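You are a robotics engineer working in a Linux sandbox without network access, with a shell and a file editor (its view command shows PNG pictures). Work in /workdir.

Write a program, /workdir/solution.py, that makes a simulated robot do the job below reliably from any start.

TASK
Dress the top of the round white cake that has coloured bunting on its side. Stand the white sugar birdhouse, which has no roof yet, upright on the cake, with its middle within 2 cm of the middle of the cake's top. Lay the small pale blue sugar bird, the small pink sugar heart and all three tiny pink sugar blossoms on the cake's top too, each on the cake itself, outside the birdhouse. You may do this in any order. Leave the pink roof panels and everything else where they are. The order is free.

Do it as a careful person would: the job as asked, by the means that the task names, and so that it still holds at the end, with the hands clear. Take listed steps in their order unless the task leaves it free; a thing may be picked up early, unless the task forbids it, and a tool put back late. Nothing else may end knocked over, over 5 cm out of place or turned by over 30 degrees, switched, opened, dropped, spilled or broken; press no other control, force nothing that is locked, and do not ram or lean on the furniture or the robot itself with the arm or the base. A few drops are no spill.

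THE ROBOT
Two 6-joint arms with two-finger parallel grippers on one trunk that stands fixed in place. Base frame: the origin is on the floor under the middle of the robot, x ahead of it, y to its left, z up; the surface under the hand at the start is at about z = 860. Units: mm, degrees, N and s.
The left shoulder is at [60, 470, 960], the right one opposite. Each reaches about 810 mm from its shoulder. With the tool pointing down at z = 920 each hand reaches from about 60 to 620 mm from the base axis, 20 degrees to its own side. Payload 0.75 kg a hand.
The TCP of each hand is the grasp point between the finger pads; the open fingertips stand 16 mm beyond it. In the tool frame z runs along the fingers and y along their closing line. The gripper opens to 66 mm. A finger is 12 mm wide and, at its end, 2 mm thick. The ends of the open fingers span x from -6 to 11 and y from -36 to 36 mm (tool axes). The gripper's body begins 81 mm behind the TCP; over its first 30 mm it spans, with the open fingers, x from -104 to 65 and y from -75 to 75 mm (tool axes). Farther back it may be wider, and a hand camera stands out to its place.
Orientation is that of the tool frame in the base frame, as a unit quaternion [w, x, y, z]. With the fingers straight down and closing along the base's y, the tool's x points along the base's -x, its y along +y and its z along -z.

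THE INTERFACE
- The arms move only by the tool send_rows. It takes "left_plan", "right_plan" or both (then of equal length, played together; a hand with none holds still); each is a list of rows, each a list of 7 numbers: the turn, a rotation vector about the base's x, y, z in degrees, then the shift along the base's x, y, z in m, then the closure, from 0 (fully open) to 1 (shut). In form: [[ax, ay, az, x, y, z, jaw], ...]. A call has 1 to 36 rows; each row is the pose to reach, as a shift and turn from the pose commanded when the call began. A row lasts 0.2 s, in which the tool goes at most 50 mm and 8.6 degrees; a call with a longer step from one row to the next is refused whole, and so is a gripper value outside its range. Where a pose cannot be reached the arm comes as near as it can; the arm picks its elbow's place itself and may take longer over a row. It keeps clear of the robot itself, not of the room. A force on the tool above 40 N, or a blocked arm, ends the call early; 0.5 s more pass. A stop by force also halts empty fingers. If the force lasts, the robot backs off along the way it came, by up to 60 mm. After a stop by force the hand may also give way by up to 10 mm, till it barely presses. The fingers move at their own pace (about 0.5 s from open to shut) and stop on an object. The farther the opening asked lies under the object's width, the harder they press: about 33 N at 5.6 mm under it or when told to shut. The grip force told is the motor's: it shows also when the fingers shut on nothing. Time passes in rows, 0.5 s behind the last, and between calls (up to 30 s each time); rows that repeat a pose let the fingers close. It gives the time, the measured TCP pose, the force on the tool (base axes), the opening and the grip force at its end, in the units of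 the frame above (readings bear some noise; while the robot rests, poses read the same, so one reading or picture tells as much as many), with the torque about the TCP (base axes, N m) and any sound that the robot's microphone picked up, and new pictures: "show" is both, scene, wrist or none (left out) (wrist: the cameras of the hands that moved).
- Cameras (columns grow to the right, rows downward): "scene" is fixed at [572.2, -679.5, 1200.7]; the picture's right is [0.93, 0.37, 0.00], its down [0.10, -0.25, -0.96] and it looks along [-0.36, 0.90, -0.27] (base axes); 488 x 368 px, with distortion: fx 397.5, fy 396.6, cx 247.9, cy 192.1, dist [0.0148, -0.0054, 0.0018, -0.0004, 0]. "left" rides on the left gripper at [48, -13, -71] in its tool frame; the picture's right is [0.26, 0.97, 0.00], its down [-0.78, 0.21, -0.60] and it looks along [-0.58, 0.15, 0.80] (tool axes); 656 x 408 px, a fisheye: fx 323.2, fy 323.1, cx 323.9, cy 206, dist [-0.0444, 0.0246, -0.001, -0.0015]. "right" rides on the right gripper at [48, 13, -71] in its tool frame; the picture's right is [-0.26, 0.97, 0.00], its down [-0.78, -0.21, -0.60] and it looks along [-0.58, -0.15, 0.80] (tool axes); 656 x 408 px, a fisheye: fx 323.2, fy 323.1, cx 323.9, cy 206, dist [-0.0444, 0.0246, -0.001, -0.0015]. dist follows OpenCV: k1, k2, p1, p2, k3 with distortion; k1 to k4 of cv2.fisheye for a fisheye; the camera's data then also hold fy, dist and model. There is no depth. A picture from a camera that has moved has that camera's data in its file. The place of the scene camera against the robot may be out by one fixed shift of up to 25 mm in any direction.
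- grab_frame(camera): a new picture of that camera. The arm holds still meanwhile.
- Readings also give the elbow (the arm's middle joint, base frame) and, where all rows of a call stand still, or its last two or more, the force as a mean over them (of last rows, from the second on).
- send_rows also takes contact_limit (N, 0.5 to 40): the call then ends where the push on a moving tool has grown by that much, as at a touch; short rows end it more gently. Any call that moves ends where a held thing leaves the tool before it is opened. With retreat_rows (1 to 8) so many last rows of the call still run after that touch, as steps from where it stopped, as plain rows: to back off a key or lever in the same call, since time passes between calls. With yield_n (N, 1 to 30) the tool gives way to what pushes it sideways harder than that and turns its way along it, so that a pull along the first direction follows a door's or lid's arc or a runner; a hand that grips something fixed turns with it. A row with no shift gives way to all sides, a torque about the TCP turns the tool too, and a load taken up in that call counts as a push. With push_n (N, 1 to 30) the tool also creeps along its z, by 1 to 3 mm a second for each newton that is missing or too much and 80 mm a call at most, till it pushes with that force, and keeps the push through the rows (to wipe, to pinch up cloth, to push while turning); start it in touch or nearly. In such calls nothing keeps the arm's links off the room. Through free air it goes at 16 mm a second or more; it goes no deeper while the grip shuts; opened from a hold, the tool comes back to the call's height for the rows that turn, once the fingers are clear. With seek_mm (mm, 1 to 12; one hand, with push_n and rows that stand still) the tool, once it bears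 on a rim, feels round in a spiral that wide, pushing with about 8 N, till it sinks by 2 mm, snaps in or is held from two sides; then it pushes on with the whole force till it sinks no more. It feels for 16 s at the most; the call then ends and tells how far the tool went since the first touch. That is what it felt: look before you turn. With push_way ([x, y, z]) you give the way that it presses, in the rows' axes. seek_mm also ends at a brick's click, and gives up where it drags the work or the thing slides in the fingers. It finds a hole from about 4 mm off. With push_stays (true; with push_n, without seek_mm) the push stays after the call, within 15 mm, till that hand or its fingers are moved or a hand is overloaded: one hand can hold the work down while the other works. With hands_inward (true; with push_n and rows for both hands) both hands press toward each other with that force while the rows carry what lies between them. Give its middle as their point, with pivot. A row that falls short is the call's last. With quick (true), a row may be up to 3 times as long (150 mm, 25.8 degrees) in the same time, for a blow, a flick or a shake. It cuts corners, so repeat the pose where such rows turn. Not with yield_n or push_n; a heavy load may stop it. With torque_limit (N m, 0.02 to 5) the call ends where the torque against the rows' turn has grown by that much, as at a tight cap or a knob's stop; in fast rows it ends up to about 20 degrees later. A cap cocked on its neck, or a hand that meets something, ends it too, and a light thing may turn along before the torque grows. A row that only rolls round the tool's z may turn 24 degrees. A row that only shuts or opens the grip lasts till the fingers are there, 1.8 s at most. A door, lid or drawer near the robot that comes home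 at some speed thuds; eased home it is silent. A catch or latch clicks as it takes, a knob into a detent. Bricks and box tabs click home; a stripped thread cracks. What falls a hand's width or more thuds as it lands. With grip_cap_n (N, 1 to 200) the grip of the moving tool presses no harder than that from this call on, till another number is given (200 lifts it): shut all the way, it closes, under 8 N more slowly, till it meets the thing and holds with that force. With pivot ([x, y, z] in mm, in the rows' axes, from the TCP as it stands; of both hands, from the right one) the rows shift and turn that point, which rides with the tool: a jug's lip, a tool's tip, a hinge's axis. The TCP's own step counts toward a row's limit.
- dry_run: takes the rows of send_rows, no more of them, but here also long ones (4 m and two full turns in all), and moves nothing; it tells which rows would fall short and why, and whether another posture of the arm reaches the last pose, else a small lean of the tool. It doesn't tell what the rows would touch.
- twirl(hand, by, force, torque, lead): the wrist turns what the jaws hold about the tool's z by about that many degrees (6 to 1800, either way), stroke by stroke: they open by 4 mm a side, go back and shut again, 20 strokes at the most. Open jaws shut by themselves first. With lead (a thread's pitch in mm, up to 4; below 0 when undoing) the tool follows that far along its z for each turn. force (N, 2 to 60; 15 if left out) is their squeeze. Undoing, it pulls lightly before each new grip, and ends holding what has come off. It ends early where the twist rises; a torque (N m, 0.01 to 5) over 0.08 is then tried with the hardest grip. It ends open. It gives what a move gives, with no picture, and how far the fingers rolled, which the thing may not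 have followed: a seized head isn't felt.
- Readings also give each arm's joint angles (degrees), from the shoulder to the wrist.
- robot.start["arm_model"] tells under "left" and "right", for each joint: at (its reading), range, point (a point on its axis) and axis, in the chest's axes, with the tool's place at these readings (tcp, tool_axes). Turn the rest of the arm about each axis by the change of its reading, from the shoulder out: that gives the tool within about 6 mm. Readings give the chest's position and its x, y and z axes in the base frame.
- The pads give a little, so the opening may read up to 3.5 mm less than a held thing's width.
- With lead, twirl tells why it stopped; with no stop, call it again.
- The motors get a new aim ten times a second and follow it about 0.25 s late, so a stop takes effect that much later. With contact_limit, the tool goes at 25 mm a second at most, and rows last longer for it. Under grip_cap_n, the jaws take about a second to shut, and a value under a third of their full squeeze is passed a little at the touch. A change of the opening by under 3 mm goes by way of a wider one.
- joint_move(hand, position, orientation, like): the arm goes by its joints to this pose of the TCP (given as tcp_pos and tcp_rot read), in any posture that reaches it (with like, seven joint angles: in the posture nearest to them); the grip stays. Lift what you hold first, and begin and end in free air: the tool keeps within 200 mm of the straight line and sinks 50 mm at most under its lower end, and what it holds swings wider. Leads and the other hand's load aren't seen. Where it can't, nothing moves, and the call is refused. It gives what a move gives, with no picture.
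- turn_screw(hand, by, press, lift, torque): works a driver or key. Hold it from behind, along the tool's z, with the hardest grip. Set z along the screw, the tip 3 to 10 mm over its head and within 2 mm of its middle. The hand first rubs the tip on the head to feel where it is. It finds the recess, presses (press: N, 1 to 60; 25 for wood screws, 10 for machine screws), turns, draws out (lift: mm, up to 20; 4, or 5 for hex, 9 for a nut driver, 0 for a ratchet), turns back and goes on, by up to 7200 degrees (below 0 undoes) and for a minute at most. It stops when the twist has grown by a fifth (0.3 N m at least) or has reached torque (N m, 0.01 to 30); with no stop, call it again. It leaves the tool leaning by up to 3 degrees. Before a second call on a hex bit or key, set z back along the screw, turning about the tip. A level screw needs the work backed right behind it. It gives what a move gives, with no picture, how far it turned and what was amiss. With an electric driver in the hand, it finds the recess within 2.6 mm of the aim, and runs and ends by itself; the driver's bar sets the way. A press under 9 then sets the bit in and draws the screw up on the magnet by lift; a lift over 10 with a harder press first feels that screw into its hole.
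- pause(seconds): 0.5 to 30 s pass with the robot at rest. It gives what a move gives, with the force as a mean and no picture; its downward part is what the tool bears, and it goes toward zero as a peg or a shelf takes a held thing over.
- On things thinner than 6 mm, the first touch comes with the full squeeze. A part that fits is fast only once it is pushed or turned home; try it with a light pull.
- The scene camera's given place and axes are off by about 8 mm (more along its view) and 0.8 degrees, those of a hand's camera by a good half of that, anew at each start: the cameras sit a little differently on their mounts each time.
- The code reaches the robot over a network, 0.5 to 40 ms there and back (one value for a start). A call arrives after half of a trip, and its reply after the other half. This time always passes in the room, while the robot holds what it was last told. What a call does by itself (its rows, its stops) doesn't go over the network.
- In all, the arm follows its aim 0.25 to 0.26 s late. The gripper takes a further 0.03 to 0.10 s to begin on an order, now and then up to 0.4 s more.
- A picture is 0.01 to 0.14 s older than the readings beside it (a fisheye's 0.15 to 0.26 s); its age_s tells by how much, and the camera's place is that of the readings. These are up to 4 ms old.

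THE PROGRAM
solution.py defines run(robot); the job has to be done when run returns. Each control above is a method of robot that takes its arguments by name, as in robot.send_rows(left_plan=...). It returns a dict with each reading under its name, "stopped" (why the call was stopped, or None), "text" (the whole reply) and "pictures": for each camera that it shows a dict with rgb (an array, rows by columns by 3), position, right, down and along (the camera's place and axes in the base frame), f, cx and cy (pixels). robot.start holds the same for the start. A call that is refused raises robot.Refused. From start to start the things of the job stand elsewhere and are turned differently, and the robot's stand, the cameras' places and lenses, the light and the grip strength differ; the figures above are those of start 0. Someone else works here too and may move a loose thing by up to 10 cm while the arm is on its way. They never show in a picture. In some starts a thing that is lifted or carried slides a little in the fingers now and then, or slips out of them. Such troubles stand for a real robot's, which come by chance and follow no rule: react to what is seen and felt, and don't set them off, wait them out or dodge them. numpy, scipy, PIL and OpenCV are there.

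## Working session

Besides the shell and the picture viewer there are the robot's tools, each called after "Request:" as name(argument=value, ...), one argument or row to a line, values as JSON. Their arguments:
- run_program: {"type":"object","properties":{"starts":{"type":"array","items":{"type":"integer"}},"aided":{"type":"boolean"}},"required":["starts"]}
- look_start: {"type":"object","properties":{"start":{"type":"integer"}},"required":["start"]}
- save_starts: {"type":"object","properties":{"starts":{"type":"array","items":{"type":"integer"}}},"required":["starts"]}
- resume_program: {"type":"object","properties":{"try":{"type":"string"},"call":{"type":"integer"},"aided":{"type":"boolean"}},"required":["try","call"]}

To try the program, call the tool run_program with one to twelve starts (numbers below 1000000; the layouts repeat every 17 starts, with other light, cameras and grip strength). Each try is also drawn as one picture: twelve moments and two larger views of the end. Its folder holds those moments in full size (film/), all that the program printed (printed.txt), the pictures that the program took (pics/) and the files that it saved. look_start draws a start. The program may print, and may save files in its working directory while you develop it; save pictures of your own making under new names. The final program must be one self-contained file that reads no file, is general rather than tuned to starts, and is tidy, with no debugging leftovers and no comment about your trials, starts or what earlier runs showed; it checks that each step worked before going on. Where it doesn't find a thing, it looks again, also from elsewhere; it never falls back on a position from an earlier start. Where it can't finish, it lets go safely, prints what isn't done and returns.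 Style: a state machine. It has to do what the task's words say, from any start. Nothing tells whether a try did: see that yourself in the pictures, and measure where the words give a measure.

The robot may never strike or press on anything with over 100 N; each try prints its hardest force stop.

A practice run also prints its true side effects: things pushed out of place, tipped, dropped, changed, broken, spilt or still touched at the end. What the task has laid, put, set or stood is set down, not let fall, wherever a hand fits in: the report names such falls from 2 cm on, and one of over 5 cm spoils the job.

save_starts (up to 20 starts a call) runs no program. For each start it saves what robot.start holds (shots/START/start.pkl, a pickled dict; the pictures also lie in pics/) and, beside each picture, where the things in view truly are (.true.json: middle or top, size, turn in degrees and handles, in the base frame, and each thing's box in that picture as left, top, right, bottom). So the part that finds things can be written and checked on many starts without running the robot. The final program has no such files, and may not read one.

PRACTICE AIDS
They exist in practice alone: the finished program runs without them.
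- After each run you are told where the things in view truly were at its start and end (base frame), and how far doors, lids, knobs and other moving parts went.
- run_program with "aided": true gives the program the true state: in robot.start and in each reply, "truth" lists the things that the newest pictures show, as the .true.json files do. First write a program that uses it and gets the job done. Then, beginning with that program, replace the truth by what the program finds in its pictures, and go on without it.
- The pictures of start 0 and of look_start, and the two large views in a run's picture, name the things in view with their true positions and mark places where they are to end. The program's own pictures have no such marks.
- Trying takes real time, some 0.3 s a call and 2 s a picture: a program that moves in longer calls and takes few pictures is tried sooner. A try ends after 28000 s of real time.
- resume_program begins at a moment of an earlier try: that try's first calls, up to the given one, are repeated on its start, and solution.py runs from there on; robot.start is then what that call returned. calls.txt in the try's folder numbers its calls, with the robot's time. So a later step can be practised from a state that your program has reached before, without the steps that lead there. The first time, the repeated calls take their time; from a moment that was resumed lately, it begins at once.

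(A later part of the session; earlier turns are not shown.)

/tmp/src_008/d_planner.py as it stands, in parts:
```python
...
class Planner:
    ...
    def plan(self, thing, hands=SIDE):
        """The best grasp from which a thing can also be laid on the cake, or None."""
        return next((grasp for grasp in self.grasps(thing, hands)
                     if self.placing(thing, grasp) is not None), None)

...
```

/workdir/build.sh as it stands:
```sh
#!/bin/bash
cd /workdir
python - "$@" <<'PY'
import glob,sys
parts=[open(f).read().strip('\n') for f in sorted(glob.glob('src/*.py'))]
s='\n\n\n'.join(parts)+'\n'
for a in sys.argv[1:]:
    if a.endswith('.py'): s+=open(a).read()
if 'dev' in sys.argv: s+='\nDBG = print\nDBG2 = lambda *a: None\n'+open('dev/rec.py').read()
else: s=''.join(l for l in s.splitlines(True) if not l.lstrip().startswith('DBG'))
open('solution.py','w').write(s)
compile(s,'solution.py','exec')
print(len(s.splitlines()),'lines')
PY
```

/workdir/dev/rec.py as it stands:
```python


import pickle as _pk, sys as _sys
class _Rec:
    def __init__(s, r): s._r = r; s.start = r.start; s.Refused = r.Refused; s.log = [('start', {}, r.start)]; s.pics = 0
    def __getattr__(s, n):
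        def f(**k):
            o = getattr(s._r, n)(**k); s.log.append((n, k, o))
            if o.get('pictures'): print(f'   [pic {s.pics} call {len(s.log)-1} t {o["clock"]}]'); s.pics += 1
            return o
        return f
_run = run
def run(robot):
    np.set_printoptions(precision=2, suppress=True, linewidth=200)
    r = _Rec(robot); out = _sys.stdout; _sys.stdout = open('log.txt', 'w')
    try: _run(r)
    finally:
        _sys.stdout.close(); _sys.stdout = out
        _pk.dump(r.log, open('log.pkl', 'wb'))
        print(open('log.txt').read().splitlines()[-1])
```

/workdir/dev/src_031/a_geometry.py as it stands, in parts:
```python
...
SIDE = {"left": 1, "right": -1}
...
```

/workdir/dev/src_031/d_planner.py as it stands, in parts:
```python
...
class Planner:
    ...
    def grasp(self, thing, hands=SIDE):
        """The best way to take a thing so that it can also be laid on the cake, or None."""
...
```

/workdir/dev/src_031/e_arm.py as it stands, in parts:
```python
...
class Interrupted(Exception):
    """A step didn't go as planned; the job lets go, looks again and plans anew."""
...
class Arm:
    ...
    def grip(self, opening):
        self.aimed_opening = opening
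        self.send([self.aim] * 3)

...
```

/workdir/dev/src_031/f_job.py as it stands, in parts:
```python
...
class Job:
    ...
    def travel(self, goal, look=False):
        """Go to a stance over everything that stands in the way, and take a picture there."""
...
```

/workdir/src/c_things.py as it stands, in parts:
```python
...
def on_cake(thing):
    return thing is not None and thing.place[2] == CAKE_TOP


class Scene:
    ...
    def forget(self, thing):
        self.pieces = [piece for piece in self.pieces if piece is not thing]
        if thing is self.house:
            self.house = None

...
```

```bash
cd /workdir && grep -E "gap|^take|lower [0-9]|touch|   pieces" runs/032_start86871/log.txt | sed -E 's/pieces.*house/house/' | cut -c1-150; cat dev/exp_house.py dev/exp_push.py
```

```text
   house [ 395.12 -236.57  860.  ] cake [346.66  49.48 860.  ]
   moved [0.55 1.06 0.  ] [367.96 323.22 860.    14.89   0.  ] gap 60.0
take bird [367. 322. 882.  15.   0.]
   lower 14 [ 1.68 -0.62  0.56] 6.4
   lower 9 [0.48 0.09 0.23] 7.1
   lower 5 [0.07 0.4  0.22] 5.1
   touch 3 2.0 [-0.34  0.39  0.22] 8.9 83.3
   touch 2 1.9 [-0.24  0.39  0.22] 9.9 84.2
   lower 10 [-1.56 -0.77 -3.01] 6.6
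   lower 6 [-1.55 -0.48 -1.61] 6.4
   touch 3 0.1 [-1.38 -0.65 -1.61] 6.1 103.9
   touch 2 -0.4 [-1.26 -0.58 -1.61] 16.6 104.8
   touch 2 -0.3 [-1.36 -0.58 -1.61] 0.5 105.7
   house [ 395.12 -236.57  860.  ] cake [346.26  50.12 860.  ]
   moved [0.51 0.65 0.  ] [ 337.57  161.08  860.   -119.98   21.  ] gap 10.9
take heart [ 337.  160.  882. -119.   21.]
   lower 14 [ 0.99 -0.39  0.67] 5.4
   lower 9 [1.   0.4  0.25] 5.4
   lower 5 [ 0.11  0.91 -0.48] 5.3
   touch 3 0.9 [ 0.32  0.21 -0.48] 10.6 126.8
   touch 2 0.9 [ 0.31  0.22 -0.48] 8.3 127.7
   lower 10 [-2.41  0.07 -3.45] 6.2
   lower 6 [-2.45 -1.8  -2.53] 7.0
   touch 3 -0.3 [-1.77 -2.92 -2.53] 15.2 143.6
   touch 2 -0.3 [-1.87 -2.92 -2.53] 1.1 144.6
   house [ 392.87 -232.54  860.  ] cake [347.26  51.16 860.  ]
   moved [0.48 0.05 0.  ] [ 415.79  167.31  860.   -105.11    8.  ] gap 21.7
take blossom [ 415.  167.  882. -108.    8.]
   lower 14 [-0.17 -0.37 -1.08] 4.5
   lower 9 [ 0.33 -0.51 -0.47] 5.8
   lower 5 [ 0.24 -0.51  0.73] 5.6
   touch 3 1.2 [ 0.48 -0.44  0.73] 11.2 167.6
   touch 2 1.2 [ 0.48 -0.44  0.73] 9.5 168.5
   lower 10 [1.61 0.89 3.02] 0.8
   lower 6 [1.61 0.86 3.93] 5.6
   touch 5 2.0 [1.83 1.5  3.93] 6.3 184.7
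   touch 2 0.5 [1.94 0.95 3.93] 6.2 185.7
   touch 2 0.3 [2.21 0.71 3.93] 14.8 186.6
   house [ 394.46 -232.3   860.  ] cake [346.78  52.36 860.  ]
   moved [-0.87 -0.12  0.  ] [ 241.4  -181.51  860.     57.1     8.  ] gap 34.4
take blossom [ 242. -181.  882.   57.    8.]
   lower 14 [-0.81  0.9   0.02] 6.9
   lower 9 [-1.02  0.96  0.81] 6.3
   lower 5 [-0.39  1.09  1.51] 7.2
   touch 4 2.2 [-0.52  0.87  1.51] 6.8 213.4
   touch 2 0.5 [-0.42  0.97  1.51] 13.7 214.3
   touch 2 0.5 [-0.42  0.87  1.51] 8.7 215.2
   lower 10 [ 1.77  0.37 -6.59] 6.2
   lower 6 [ 0.79  0.29 -4.48] 4.7
   touch 2 0.8 [ 0.54  0.2  -4.48] 7.8 230.9
   touch 2 0.9 [ 0.54  0.27 -4.48] 7.7 231.8
   house [ 394.54 -237.5   860.  ] cake [347.99  48.92 860.  ]
   moved [-1.31  1.35  0.  ] [ 301.74 -181.19  860.      9.77   21.  ] gap 41.4
take blossom [ 303. -183.  882.    9.   21.]
   lower 14 [-0.78  0.85  0.1 ] 5.5
   lower 9 [-0.85  0.5   1.17] 6.3
   lower 5 [-0.42 -0.86 -0.34] 6.1
   touch 3 0.8 [-0.09 -0.12 -0.34] 7.4 258.4
   touch 2 0.1 [-0.09 -0.36 -0.34] 11.4 259.3
   touch 2 0.1 [ 0.01 -0.36 -0.34] 7.3 260.2
   lower 10 [ 1.58 -2.62 -1.77] 7.8
   lower 6 [ 0.93 -0.56 -1.55] 8.8
   touch 3 0.7 [ 1.47  0.26 -1.55] 13.3 276.1
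   touch 2 0.8 [ 1.47  0.26 -1.55] 5.8 277.0
   house [ 393.92 -237.83  860.  ] cake [346.83  48.92 860.  ]
   moved [-0.59  0.18  0.  ] [ 393.03 -236.74  882.     -1.48   21.  ] gap 60.0
take birdhouse [ 394. -237.  973.   -1.   21.]
   lower 79.0 [ 0.22 -0.92  0.63] 6.7
   lower 34.5 [0.37 0.79 0.27] 6.4
   lower 4 [-0.64  0.82  0.13] 7.2
   lower 0 [-0.42 -0.75 -0.23] 6.7
   lower 17 [-0.53 -0.11 -5.22] -8.7
   lower 12 [ 1.09  0.02 -1.71] 7.0
   touch 4 0.1 [ 2.12  1.03 -1.71] 14.2 318.5
   touch 2 0.1 [ 2.12  1.03 -1.71] 11.4 319.9
   house [350.16  49.99 960.  ] cake [346.25  49.44 860.  ]

class Job(Job):
    rounds = 0
    def choose(self):
        print("   house", self.scene.house and (self.scene.house.place, self.scene.house.yaw, self.scene.house.support))
        self.rounds += 1
        if self.scene.house is None:
            if self.rounds < 11 and self.lookouts: return self.search
            return self.finish
        if self.rounds > 8: return self.finish
        self.thing = self.scene.house
        self.grasp = self.planner.plan(self.thing)
        return self.approach if self.grasp else self.finish
    def lay(self):
        self.set_down(self.grasp.stance)
        return self.verify

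class Job(Job):
    def choose(self):
        self.use("left"); arm = self.arm
        def rep(tag, text=False):
            print("  ", tag, (arm.pinch()[0] - st[:3]), arm.reply["left_wrist_force"], arm.opening, arm.reply["left_grasp_force"], arm.reply["clock"])
            if text: print(arm.reply["text"][:700])
        first = True
        for st, n in (((300, 250, 860, -40, 0), 1), ((475, 83, 860, -120, 8), 1), ((300, 0, 960, -140, 0), 1), ((400, 200, 860, -40, 21), 2),
                      ((300, 250, 860, -40, 0), 3), ((475, 83, 860, -120, 8), 3), ((300, 0, 960, -140, 0), 3)):
            st = np.array(st, float); print("stance", st, n)
            arm.aimed_opening = 24
            self.travel(raised("left", st, st[2] + 22))
            arm.lower(st, (14, 9, 6))
            for k in range(3):
                arm.send([arm.aim] * 5, push_n=n, push_way=[0, 0, -1]); rep("push", first); first = False
            arm.send([arm.aim] * 2); rep("plain")
            arm.aimed_opening = 0
            arm.send([arm.aim] * 8, push_n=n, push_way=[0, 0, -1], grip_cap_n=6); rep("closed", True)
            arm.aimed_opening = 24
            arm.go(st + [0, 0, 30, 0, 0], speed=8); rep("up30")
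            arm.go(st + [0, 0, 20, 0, 0], speed=8); rep("down20")
            arm.go(st + [0, 0, 50, 0, 0], speed=8)
            arm.jump(arm.stance)
            arm.go(st + [0, 0, 20, 0, 0], speed=8); rep("jumped, down20")
        return self.finish
```

View /workdir/runs/031_start86871/film.png

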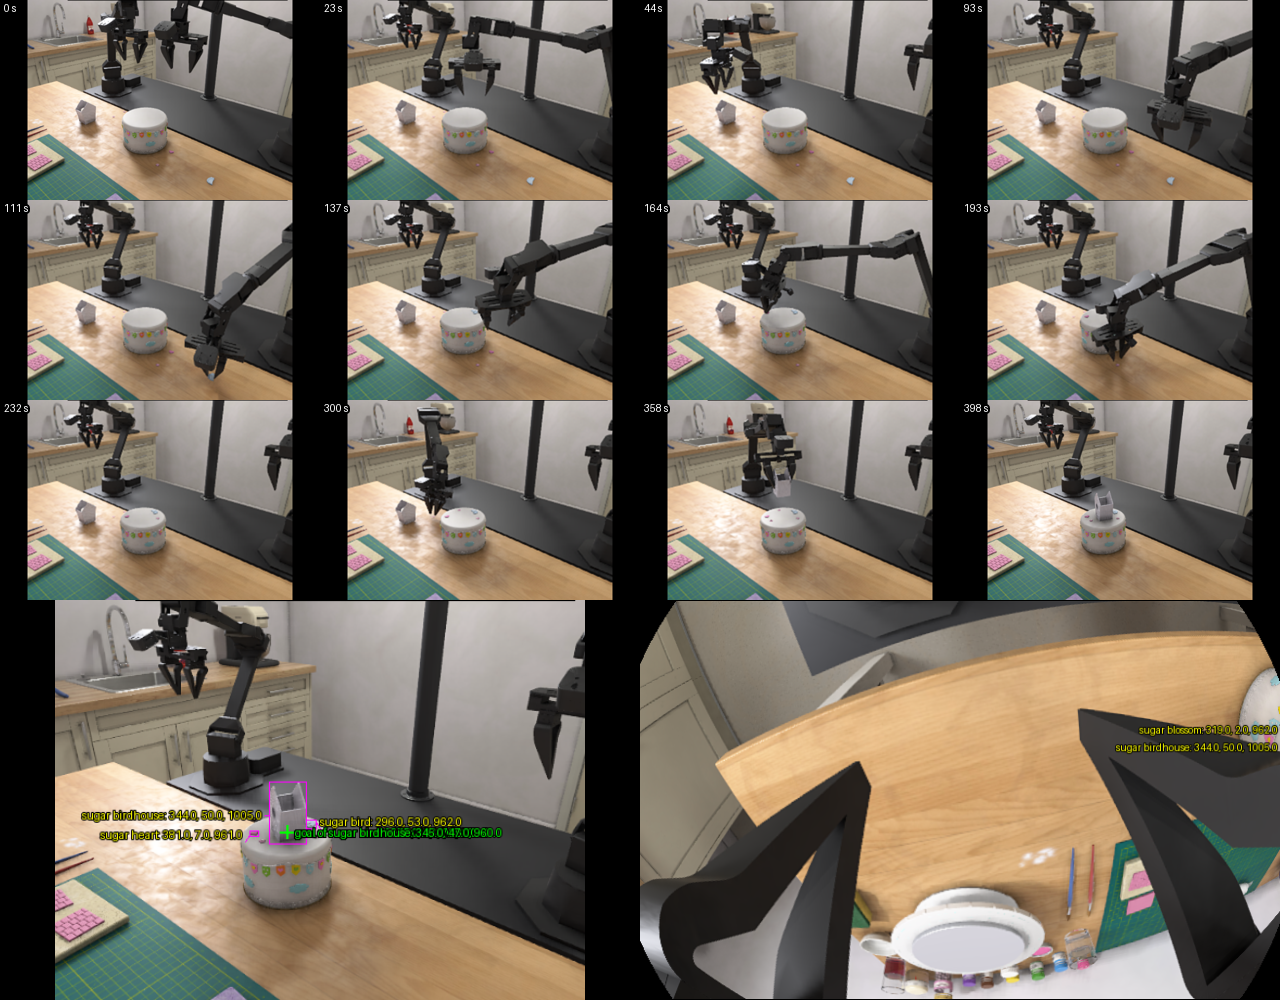

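```bash
cd /workdir && cat runs/031_start86871/calls.txt | awk '{printf "%s:%s%s ", $1,$2,($4=="joint_move"?"J":"")}'; echo; grep -E "^[a-z_]+ |pic" runs/032_start86871/log.txt | cut -c1-60 | sed -n 12,80p | tr '\n' '|'
cat > solution.py <<'EOF'
def run(robot):
    reply = robot.grab_frame(camera="scene")
    truth = reply["truth"]
    print([t for t in (truth["things"] if isinstance(truth, dict) and "things" in truth else truth) if "cake" in str(t)][:2])
EOF
```

```text
1:1.7J 2:3.6J 3:6.4 4:11.4 5:15.0 6:22.8 7:24.1 8:28.5 9:32.5 10:35.2 11:40.2 12:43.8 13:51.7 14:53.0 15:57.4 16:61.3 17:85.9J 18:86.7J 19:93.2 20:95.9 21:96.8 22:100.3 23:102.2 24:102.9 25:103.7 26:104.8 27:105.7 28:109.2 29:110.1 30:111.4 31:119.5 32:121.2 33:122.9 34:123.8 35:124.6 36:125.7 37:126.6 38:127.9 39:129.2 40:129.9J 41:131.7 42:137.2 43:142.0 44:143.4 45:146.9 46:148.7 47:149.4 48:150.1 49:151.2 50:152.2 51:155.5 52:156.4 53:157.7 54:163.7 55:165.5 56:166.4 57:167.1 58:168.2 59:169.2 60:170.5 61:171.8 62:172.5J 63:174.8 64:182.4 65:188.3 66:189.2 67:192.7 68:194.2 69:194.9 70:195.7 71:196.8 72:197.7 73:202.4 74:203.3 75:204.6 76:209.4 77:211.4 78:212.4 79:213.1 80:214.4 81:215.3 82:216.2 83:217.6 84:219.1 85:219.8J 86:221.7 87:231.6 88:235.8 89:239.3 90:240.2 91:243.7 92:245.5 93:246.2 94:246.9 95:248.3 96:249.2 97:250.1 98:253.4 99:254.3 100:255.6 101:261.6 102:263.8 103:264.7 104:265.4 105:266.3 106:267.2 107:269.4 108:270.7 109:271.4J 110:274.4 111:285.3 112:292.9 113:294.2 114:297.7 115:299.7 116:300.4 117:301.1 118:302.2 119:303.1 120:304.0 121:307.6 122:308.5 123:309.8 124:316.5 125:318.7 126:319.6 127:320.3 128:321.2 129:323.4 130:324.7 131:325.4J 132:328.6 133:334.2 134:336.6 135:338.1 136:339.2 137:341.1 138:343.2 139:344.7 140:345.4 141:348.6 142:349.5 143:350.8 144:358.2 145:362.1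 146:363.4 147:364.1 148:365.1 149:366.0 150:367.4 151:370.6 152:374.1 153:374.9J 154:377.9 155:382.1 156:388.2 157:392.9 158:397.9 
agreement [np.int64(376), np.int64(361)] {'left': array([ 0.|choose None None|approach bird None|   [pic 10 call 19 t 73.4]|align bird [366. 323. 977.  14.   0.]|   [pic 11 call 22 t 79.6]|take bird [367. 322. 882.  15.   0.]|carry bird [368. 323. 877.  15.   0.]|   [pic 12 call 32 t 99.9]|lower bird [ 299.   60.  977. -120.    0.]|let_go bird [ 299.   60.  961. -120.    0.]|verify bird [ 299.   60.  985. -120.    0.]|   [pic 13 call 42 t 110.7]|choose bird [ 299.   60. 1020. -120.    0.]|approach heart [ 299.   60. 1020. -120.    0.]|   [pic 14 call 43 t 114.5]|align heart [ 357.  198.  977. -119.   21.]|   [pic 15 call 46 t 123.1]|take heart [ 337.  160.  882. -119.   21.]|carry heart [ 338.  161.  876. -120.   21.]|   [pic 16 call 55 t 139.6]|lower heart [381.  13. 977. -60.  21.]|let_go heart [381.  13. 962. -60.  21.]|verify heart [381.  13. 985. -60.  21.]|   [pic 17 call 64 t 150.2]|choose heart [ 353.   52. 1020.  -60.    0.]|approach blossom [ 353.   52. 1020.  -60.    0.]|   [pic 18 call 65 t 154.7]|align blossom [ 419.  184.  977. -107.    8.]|   [pic 19 call 68 t 163.9]|take blossom [ 415.  167.  882. -108.    8.]|carry blossom [ 416.  167.  875. -105.    8.]|   [pic 20 call 77 t 180.3]|lower blossom [ 324.   92.  977. -100.    8.]|let_go blossom [ 323.   95.  956. -100.    8.]|verify blossom [ 323.   95.  985. -100.    8.]|   [pic 21 call 87 t 192.0]|choose blossom [ 323.   95. 1020. -100.    0.]|approach blossom [ 323.   95. 1020. -100.    0.]|   [pic 22 call 89 t 202.9]|align blossom [ 235. -193.  977.   57.    8.]|   [pic 23 call 92 t 209.4]|take blossom [ 242. -181.  882.   57.    8.]|carry blossom [ 241. -182.  874.   57.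    8.]|   [pic 24 call 102 t 227.0]|lower blossom [322.   7. 977.  60.   8.]|let_go blossom [321.   6. 965.  60.   8.]|verify blossom [321.   6. 985.  60.   8.]|   [pic 25 call 111 t 238.9]|choose blossom [ 306.  -20. 1020.   60.    0.]|approach blossom [ 306.  -20. 1020.   60.    0.]|   [pic 26 call 112 t 244.1]|align blossom [ 270. -211.  977.   42.   21.]|   [pic 27 call 115 t 254.5]|take blossom [ 303. -183.  882.    9.   21.]|carry blossom [ 302. -181.  875.   10.   21.]|   [pic 28 call 125 t 272.0]|lower blossom [390.  39. 977.  60.  21.]|let_go blossom [390.  39. 962.  60.  21.]|verify blossom [390.  39. 985.  60.  21.]|   [pic 29 call 134 t 284.8]|choose blossom [ 338.  -41. 1020.   60.    0.]|approach birdhouse [ 338.  -41. 1020.   60.    0.]|   [pic 30 call 135 t 289.7]|align birdhouse [ 344. -237. 1011.   -1.   21.]|   [pic 31 call 138 t 293.9]|take birdhouse [ 394. -237.  973.   -1.   21.]|carry birdhouse [ 393. -237.  897.   -1.   21.]|   [pic 32 call 146 t 312.0]|
```

Request:
resume_program(
  try="031_start86871",
  call=60,
  aided=true,
)

```text
start 86871: the program ran to its end; ended at 171 s after 1 calls; force stops 0; side effects: display cake is still touched; picture: runs/033_start86871/film.png
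truly, at the start (base frame, mm): sugar bird middle [363.0, 326.0, 862.0], turned 58.0 degrees; display cake top top [340.0, 50.0, 960.0], turned -90.0 degrees; sugar blossom middle [235.0, -180.0, 862.0], turned 166.0 degrees; sugar blossom middle [296.0, -180.0, 862.0], turned -172.0 degrees; sugar blossom middle [409.0, 167.0, 862.0], turned 37.0 degrees; sugar heart middle [332.0, 160.0, 861.0], turned 104.0 degrees; sugar birdhouse middle [387.0, -236.0, 905.0], turned 0.0 degrees; display cake middle [340.0, 50.0, 910.0], turned -90.0 degrees; sugar roof panel middle [642.0, -103.0, 877.0], turned -84.0 degrees
truly, at the end (base frame, mm): sugar bird middle [295.0, 53.0, 962.0], turned -75.0 degrees; display cake top top [342.0, 48.0, 960.0], turned -89.0 degrees; sugar blossom middle [235.0, -180.0, 862.0], turned 166.0 degrees; sugar blossom middle [296.0, -180.0, 862.0], turned -172.0 degrees; sugar blossom middle [409.0, 167.0, 862.0], turned 37.0 degrees; sugar heart middle [381.0, 7.0, 961.0], turned 163.0 degrees; sugar birdhouse middle [387.0, -236.0, 905.0], turned 0.0 degrees; display cake middle [342.0, 48.0, 910.0], turned -89.0 degrees; sugar roof panel middle [642.0, -103.0, 877.0], turned -84.0 degrees; drying pad middle [645.0, -145.0, 869.0], turned -87.0 degrees; sugar roof panel middle [648.0, -187.0, 877.0], turned -93.0 degrees; drying pad middle [635.0, 245.0, 869.0], turned -94.0 degrees; sugar disc middle [660.0, 247.0, 876.0], turned -90.0 degrees; cutting mat middle [768.0, 50.0, 861.0], turned -90.0 degrees; dusting brush middle [640.0, -295.0, 865.0], turned 1.0 degrees; sugar base plate middle [765.0, -165.0, 865.0], turned -86.0 degrees
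truly, parts that move: turntable plate turns from 0 (shut) to 360 (open) degrees: -0 at the start, -0 to -0 on the way, -0 at the end
[{'name': 'display cake top', 'top': [342.0, 48.0, 960.0], 'size': [120.0, 120.0], 'yaw': -89.0}, {'name': 'display cake', 'centre': [342.0, 48.0, 910.0], 'size': [152.0, 152.0, 100.0], 'yaw': -89.0, 'tilt': 0, 'foot_top_z': [860.0, 960.0]}]
```

Request:
resume_program(
  try="031_start86871",
  call=54,
  aided=true,
)

```text
start 86871: the program ran to its end; ended at 165 s after 1 calls; force stops 0; side effects: sugar heart is still touched; picture: runs/034_start86871/film.png
truly, at the start (base frame, mm): sugar bird middle [363.0, 326.0, 862.0], turned 58.0 degrees; display cake top top [340.0, 50.0, 960.0], turned -90.0 degrees; sugar blossom middle [235.0, -180.0, 862.0], turned 166.0 degrees; sugar blossom middle [296.0, -180.0, 862.0], turned -172.0 degrees; sugar blossom middle [409.0, 167.0, 862.0], turned 37.0 degrees; sugar heart middle [332.0, 160.0, 861.0], turned 104.0 degrees; sugar birdhouse middle [387.0, -236.0, 905.0], turned 0.0 degrees; display cake middle [340.0, 50.0, 910.0], turned -90.0 degrees; sugar roof panel middle [642.0, -103.0, 877.0], turned -84.0 degrees
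truly, at the end (base frame, mm): sugar bird middle [295.0, 53.0, 962.0], turned -75.0 degrees; display cake top top [342.0, 48.0, 960.0], turned -90.0 degrees; sugar blossom middle [235.0, -180.0, 862.0], turned 166.0 degrees; sugar blossom middle [296.0, -180.0, 862.0], turned -172.0 degrees; sugar blossom middle [409.0, 167.0, 862.0], turned 37.0 degrees; sugar heart middle [380.0, 9.0, 977.0], turned 162.0 degrees; sugar birdhouse middle [387.0, -236.0, 905.0], turned 0.0 degrees; display cake middle [342.0, 48.0, 910.0], turned -90.0 degrees; sugar roof panel middle [642.0, -103.0, 877.0], turned -84.0 degrees; drying pad middle [645.0, -145.0, 869.0], turned -87.0 degrees; sugar roof panel middle [648.0, -187.0, 877.0], turned -93.0 degrees; drying pad middle [635.0, 245.0, 869.0], turned -94.0 degrees; cutting mat middle [768.0, 50.0, 861.0], turned -90.0 degrees; dusting brush middle [640.0, -295.0, 865.0], turned 1.0 degrees; sugar base plate middle [765.0, -165.0, 865.0], turned -86.0 degrees
truly, parts that move: turntable plate turns from 0 (shut) to 360 (open) degrees: -0 at the start, -0 to -0 on the way, -0 at the end
[{'name': 'display cake top', 'top': [342.0, 48.0, 960.0], 'size': [120.0, 120.0], 'yaw': -90.0}, {'name': 'display cake', 'centre': [342.0, 48.0, 910.0], 'size': [152.0, 152.0, 100.0], 'yaw': -90.0, 'tilt': 0, 'foot_top_z': [860.0, 960.0]}]
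```

Request:
resume_program(
  try="031_start86871",
  call=43,
  aided=true,
)

```text
start 86871: the program ran to its end; ended at 143 s after 1 calls; force stops 0; side effects: none; picture: runs/035_start86871/film.png
truly, at the start (base frame, mm): sugar bird middle [363.0, 326.0, 862.0], turned 58.0 degrees; display cake top top [340.0, 50.0, 960.0], turned -90.0 degrees; sugar blossom middle [235.0, -180.0, 862.0], turned 166.0 degrees; sugar blossom middle [296.0, -180.0, 862.0], turned -172.0 degrees; sugar blossom middle [409.0, 167.0, 862.0], turned 37.0 degrees; sugar heart middle [332.0, 160.0, 861.0], turned 104.0 degrees; sugar birdhouse middle [387.0, -236.0, 905.0], turned 0.0 degrees; display cake middle [340.0, 50.0, 910.0], turned -90.0 degrees; sugar roof panel middle [642.0, -103.0, 877.0], turned -84.0 degrees
truly, at the end (base frame, mm): sugar bird middle [295.0, 53.0, 962.0], turned -75.0 degrees; display cake top top [342.0, 48.0, 960.0], turned -90.0 degrees; sugar blossom middle [235.0, -180.0, 862.0], turned 166.0 degrees; sugar blossom middle [296.0, -180.0, 862.0], turned -172.0 degrees; sugar blossom middle [409.0, 167.0, 862.0], turned 37.0 degrees; sugar heart middle [332.0, 160.0, 861.0], turned 104.0 degrees; sugar birdhouse middle [387.0, -236.0, 905.0], turned 0.0 degrees; display cake middle [342.0, 48.0, 910.0], turned -90.0 degrees; drying pad middle [635.0, 245.0, 869.0], turned -94.0 degrees; sugar disc middle [660.0, 247.0, 876.0], turned -90.0 degrees; gum paste sheet middle [590.0, 460.0, 872.0]; rolling board middle [595.0, 515.0, 865.0], turned -89.0 degrees; sugar roof panel middle [642.0, -103.0, 877.0], turned -84.0 degrees
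truly, parts that move: turntable plate turns from 0 (shut) to 360 (open) degrees: -0 at the start, -0 to -0 on the way, -0 at the end
[{'name': 'display cake top', 'top': [342.0, 48.0, 960.0], 'size': [120.0, 120.0], 'yaw': -90.0}, {'name': 'display cake', 'centre': [342.0, 48.0, 910.0], 'size': [152.0, 152.0, 100.0], 'yaw': -90.0, 'tilt': 0, 'foot_top_z': [860.0, 960.0]}]
```

Request:
resume_program(
  try="031_start86871",
  call=32,
  aided=true,
)

```text
start 86871: the program ran to its end; ended at 122 s after 1 calls; force stops 0; side effects: sugar bird is still touched; picture: runs/036_start86871/film.png
truly, at the start (base frame, mm): sugar bird middle [363.0, 326.0, 862.0], turned 58.0 degrees; display cake top top [340.0, 50.0, 960.0], turned -90.0 degrees; sugar blossom middle [235.0, -180.0, 862.0], turned 166.0 degrees; sugar blossom middle [296.0, -180.0, 862.0], turned -172.0 degrees; sugar blossom middle [409.0, 167.0, 862.0], turned 37.0 degrees; sugar heart middle [332.0, 160.0, 861.0], turned 104.0 degrees; sugar birdhouse middle [387.0, -236.0, 905.0], turned 0.0 degrees; display cake middle [340.0, 50.0, 910.0], turned -90.0 degrees; sugar roof panel middle [642.0, -103.0, 877.0], turned -84.0 degrees
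truly, at the end (base frame, mm): sugar bird middle [294.0, 57.0, 979.0], turned -74.0 degrees; display cake top top [340.0, 50.0, 960.0], turned -90.0 degrees; sugar blossom middle [235.0, -180.0, 862.0], turned 166.0 degrees; sugar blossom middle [296.0, -180.0, 862.0], turned -172.0 degrees; sugar blossom middle [409.0, 167.0, 862.0], turned 37.0 degrees; sugar heart middle [332.0, 160.0, 861.0], turned 104.0 degrees; sugar birdhouse middle [387.0, -236.0, 905.0], turned 0.0 degrees; display cake middle [340.0, 50.0, 910.0], turned -90.0 degrees; sugar roof panel middle [642.0, -103.0, 877.0], turned -84.0 degrees; drying pad middle [635.0, 245.0, 869.0], turned -94.0 degrees; drying pad middle [645.0, -145.0, 869.0], turned -87.0 degrees; sugar roof panel middle [648.0, -187.0, 877.0], turned -93.0 degrees
truly, parts that move: turntable plate turns from 0 (shut) to 360 (open) degrees: -0 at the start, -0 to -0 on the way, -0 at the end
[{'name': 'display cake top', 'top': [340.0, 50.0, 960.0], 'size': [120.0, 120.0], 'yaw': -90.0}, {'name': 'display cake', 'centre': [340.0, 50.0, 910.0], 'size': [152.0, 152.0, 100.0], 'yaw': -90.0, 'tilt': 0, 'foot_top_z': [860.0, 960.0]}]
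```

Request:
resume_program(
  try="031_start86871",
  call=38,
  aided=true,
)

```text
start 86871: the program ran to its end; ended at 128 s after 1 calls; force stops 0; side effects: display cake is still touched; picture: runs/037_start86871/film.png
truly, at the start (base frame, mm): sugar bird middle [363.0, 326.0, 862.0], turned 58.0 degrees; display cake top top [340.0, 50.0, 960.0], turned -90.0 degrees; sugar blossom middle [235.0, -180.0, 862.0], turned 166.0 degrees; sugar blossom middle [296.0, -180.0, 862.0], turned -172.0 degrees; sugar blossom middle [409.0, 167.0, 862.0], turned 37.0 degrees; sugar heart middle [332.0, 160.0, 861.0], turned 104.0 degrees; sugar birdhouse middle [387.0, -236.0, 905.0], turned 0.0 degrees; display cake middle [340.0, 50.0, 910.0], turned -90.0 degrees; sugar roof panel middle [642.0, -103.0, 877.0], turned -84.0 degrees
truly, at the end (base frame, mm): sugar bird middle [295.0, 53.0, 962.0], turned -75.0 degrees; display cake top top [342.0, 48.0, 960.0], turned -90.0 degrees; sugar blossom middle [235.0, -180.0, 862.0], turned 166.0 degrees; sugar blossom middle [296.0, -180.0, 862.0], turned -172.0 degrees; sugar blossom middle [409.0, 167.0, 862.0], turned 37.0 degrees; sugar heart middle [332.0, 160.0, 861.0], turned 104.0 degrees; sugar birdhouse middle [387.0, -236.0, 905.0], turned 0.0 degrees; display cake middle [342.0, 48.0, 910.0], turned -90.0 degrees; sugar roof panel middle [642.0, -103.0, 877.0], turned -84.0 degrees; drying pad middle [635.0, 245.0, 869.0], turned -94.0 degrees; drying pad middle [645.0, -145.0, 869.0], turned -87.0 degrees; sugar roof panel middle [648.0, -187.0, 877.0], turned -93.0 degrees
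[{'name': 'display cake top', 'top': [342.0, 48.0, 960.0], 'size': [120.0, 120.0], 'yaw': -90.0}, {'name': 'display cake', 'centre': [342.0, 48.0, 910.0], 'size': [152.0, 152.0, 100.0], 'yaw': -90.0, 'tilt': 0, 'foot_top_z': [860.0, 960.0]}]
```

```bash
cd /workdir && cat > dev/exp_belief.py <<'EOF'

class Job(Job):
    n_house = n_piece = 0
    def approach(self):
        sc = self.scene
        if self.thing is sc.house:
            self.n_house += 1
            if self.n_house == 1:       # believed 30 mm off and turned
                sc.house.place = sc.house.place + [10, -28, 0]; sc.house.yaw += 20
                self.plan = self.planner.grasp(sc.house) or self.plan
                print("EXP house belief shifted")
        return super().approach()
    def align(self):
        sc = self.scene
        if self.thing is sc.house and self.n_house == 1:    # force the forget-and-search path once
            self.arm.grip(self.plan.opening); self.travel(self.plan.hover, look=True)
            print("EXP forget house"); sc.forget(sc.house)
            raise Interrupted("the birdhouse isn't under the hand")
        return super().align()
    def carry(self):
        sc = self.scene
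        if self.thing is not sc.house:
            self.n_piece += 1
            if self.n_piece == 3:
                d = np.array([20., 30 * SIDE[self.arm.hand], 0]); print("EXP cake belief shifted")
                for t in [sc.cake] + [p for p in sc.pieces if on_cake(p)]: t.place = t.place + d
        return super().carry()
EOF
./build.sh dev dev/exp_belief.py; python -c "
for s in (112,126,128,132): print(s,s%17)"
```

```text
1905 lines
112 10
126 7
128 9
132 13
```

Request:
run_program(
  starts=[122,126,128,132],
)

```text
start 122: the program ran to its end; ended at 475 s after 198 calls; force stops 0; side effects: blossom was dropped, not set down; sugar blossom was let fall 8 cm into its place; picture: runs/038_start122/film.png
truly, at the start (base frame, mm): sugar bird middle [465.0, 319.0, 862.0], turned 65.0 degrees; display cake top top [340.0, 50.0, 960.0], turned -90.0 degrees; sugar blossom middle [386.0, -229.0, 862.0], turned 106.0 degrees; sugar blossom middle [462.0, -161.0, 862.0], turned -64.0 degrees; sugar blossom middle [457.0, 284.0, 862.0], turned 14.0 degrees; sugar heart middle [346.0, 281.0, 861.0], turned -48.0 degrees; sugar birdhouse middle [374.0, -83.0, 905.0], turned 0.0 degrees; display cake middle [340.0, 50.0, 910.0], turned -90.0 degrees; drying pad middle [635.0, 245.0, 869.0], turned -94.0 degrees; sugar roof panel middle [642.0, -103.0, 877.0], turned -84.0 degrees
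truly, at the end (base frame, mm): sugar bird middle [297.0, 56.0, 962.0], turned -76.0 degrees; display cake top top [341.0, 49.0, 960.0], turned -90.0 degrees; sugar blossom middle [362.0, 6.0, 962.0], turned 133.0 degrees; sugar blossom middle [316.0, 4.0, 962.0], turned -84.0 degrees; sugar blossom middle [391.0, 40.0, 962.0], turned 121.0 degrees; sugar heart middle [316.0, 94.0, 961.0], turned -77.0 degrees; sugar birdhouse middle [374.0, -83.0, 905.0], turned 0.0 degrees
truly, parts that move: plunger button slides from 0 (shut) to 5 (open) mm: -0 at the start, -0 to -0 on the way, -0 at the end; turntable plate turns from 0 (shut) to 360 (open) degrees: -0 at the start, -0 to -0 on the way, -0 at the end
Not done, or not seen done: bird, birdhouse

start 126: the program ran to its end; ended at 495 s after 215 calls; force stops 0; side effects: none; picture: runs/038_start126/film.png
truly, at the start (base frame, mm): sugar bird middle [423.0, 130.0, 862.0], turned -25.0 degrees; display cake top top [340.0, 0.0, 960.0], turned -90.0 degrees; sugar blossom middle [243.0, -71.0, 862.0], turned -93.0 degrees; sugar blossom middle [480.0, 241.0, 862.0], turned -19.0 degrees; sugar heart middle [259.0, 153.0, 861.0], turned -173.0 degrees; sugar birdhouse middle [459.0, -151.0, 905.0], turned 0.0 degrees; display cake middle [340.0, 0.0, 910.0], turned -90.0 degrees; sugar roof panel middle [642.0, -153.0, 877.0], turned -84.0 degrees
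truly, at the end (base frame, mm): sugar bird middle [300.0, 16.0, 962.0], turned -77.0 degrees; display cake top top [340.0, 0.0, 960.0], turned -91.0 degrees; sugar blossom middle [364.0, -43.0, 962.0], turned -85.0 degrees; sugar blossom middle [318.0, -44.0, 962.0], turned -136.0 degrees; sugar blossom middle [387.0, -8.0, 962.0], turned -59.0 degrees; sugar heart middle [367.0, 45.0, 961.0], turned 142.0 degrees; sugar birdhouse middle [342.0, -1.0, 1005.0], turned 55.0 degrees
truly, parts that move: plunger button slides from 0 (shut) to 5 (open) mm: -0 at the start, -0 to -0 on the way, -0 at the end; turntable plate turns from 0 (shut) to 360 (open) degrees: -0 at the start, -0 to -0 on the way, -0 at the end
The cake is dressed.

start 128: the program ran to its end; ended at 453 s after 182 calls; force stops 0; side effects: none; picture: runs/038_start128/film.png
truly, at the start (base frame, mm): sugar bird middle [438.0, 193.0, 862.0], turned 88.0 degrees; display cake top top [390.0, 0.0, 960.0], turned -90.0 degrees; sugar blossom middle [402.0, -278.0, 862.0], turned -72.0 degrees; sugar blossom middle [505.0, 139.0, 862.0], turned -20.0 degrees; sugar heart middle [376.0, 179.0, 861.0], turned -33.0 degrees; sugar birdhouse middle [547.0, -100.0, 905.0], turned 0.0 degrees; display cake middle [390.0, 0.0, 910.0], turned -90.0 degrees
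truly, at the end (base frame, mm): sugar bird middle [358.0, 41.0, 962.0], turned 64.0 degrees; display cake top top [390.0, 0.0, 960.0], turned -90.0 degrees; sugar blossom middle [364.0, -42.0, 962.0], turned -48.0 degrees; sugar blossom middle [339.0, 0.0, 962.0], turned -80.0 degrees; sugar heart middle [411.0, 44.0, 961.0], turned -57.0 degrees; sugar birdhouse middle [393.0, -1.0, 1005.0], turned 51.0 degrees
truly, parts that move: turntable plate turns from 0 (shut) to 360 (open) degrees: -0 at the start, -0 to -0 on the way, -0 at the end; plunger button slides from 0 (shut) to 5 (open) mm: -0 at the start, -0 to -0 on the way, -0 at the end
The cake is dressed.

start 132: the program ran to its end; ended at 480 s after 214 calls; force stops 0; side effects: none; picture: runs/038_start132/film.png
truly, at the start (base frame, mm): sugar bird middle [510.0, 203.0, 862.0], turned 162.0 degrees; display cake top top [340.0, 0.0, 960.0], turned -90.0 degrees; sugar blossom middle [471.0, -271.0, 862.0], turned -32.0 degrees; sugar blossom middle [428.0, 307.0, 862.0], turned -81.0 degrees; sugar heart middle [434.0, 107.0, 861.0], turned -122.0 degrees; sugar birdhouse middle [481.0, -163.0, 905.0], turned 0.0 degrees; display cake middle [340.0, 0.0, 910.0], turned -90.0 degrees; drying pad middle [635.0, 195.0, 869.0], turned -94.0 degrees; sugar disc middle [660.0, 197.0, 876.0], turned -90.0 degrees
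truly, at the end (base frame, mm): sugar bird middle [294.0, 22.0, 962.0], turned 125.0 degrees; display cake top top [340.0, 0.0, 960.0], turned -89.0 degrees; sugar blossom middle [315.0, -44.0, 962.0], turned -48.0 degrees; sugar blossom middle [389.0, 0.0, 962.0], turned 84.0 degrees; sugar heart middle [365.0, 47.0, 961.0], turned -75.0 degrees; sugar birdhouse middle [341.0, 1.0, 1005.0], turned 62.0 degrees
truly, parts that move: plunger button slides from 0 (shut) to 5 (open) mm: -0 at the start, -0 to -0 on the way, -0 at the end; turntable plate turns from 0 (shut) to 360 (open) degrees: -0 at the start, -0 to -0 on the way, -0 at the end; kitchen scale tare button slides from 0 (shut) to 2 (open) mm: -0 at the start, -0 to -0 on the way, -0 at the end
The cake is dressed.
```

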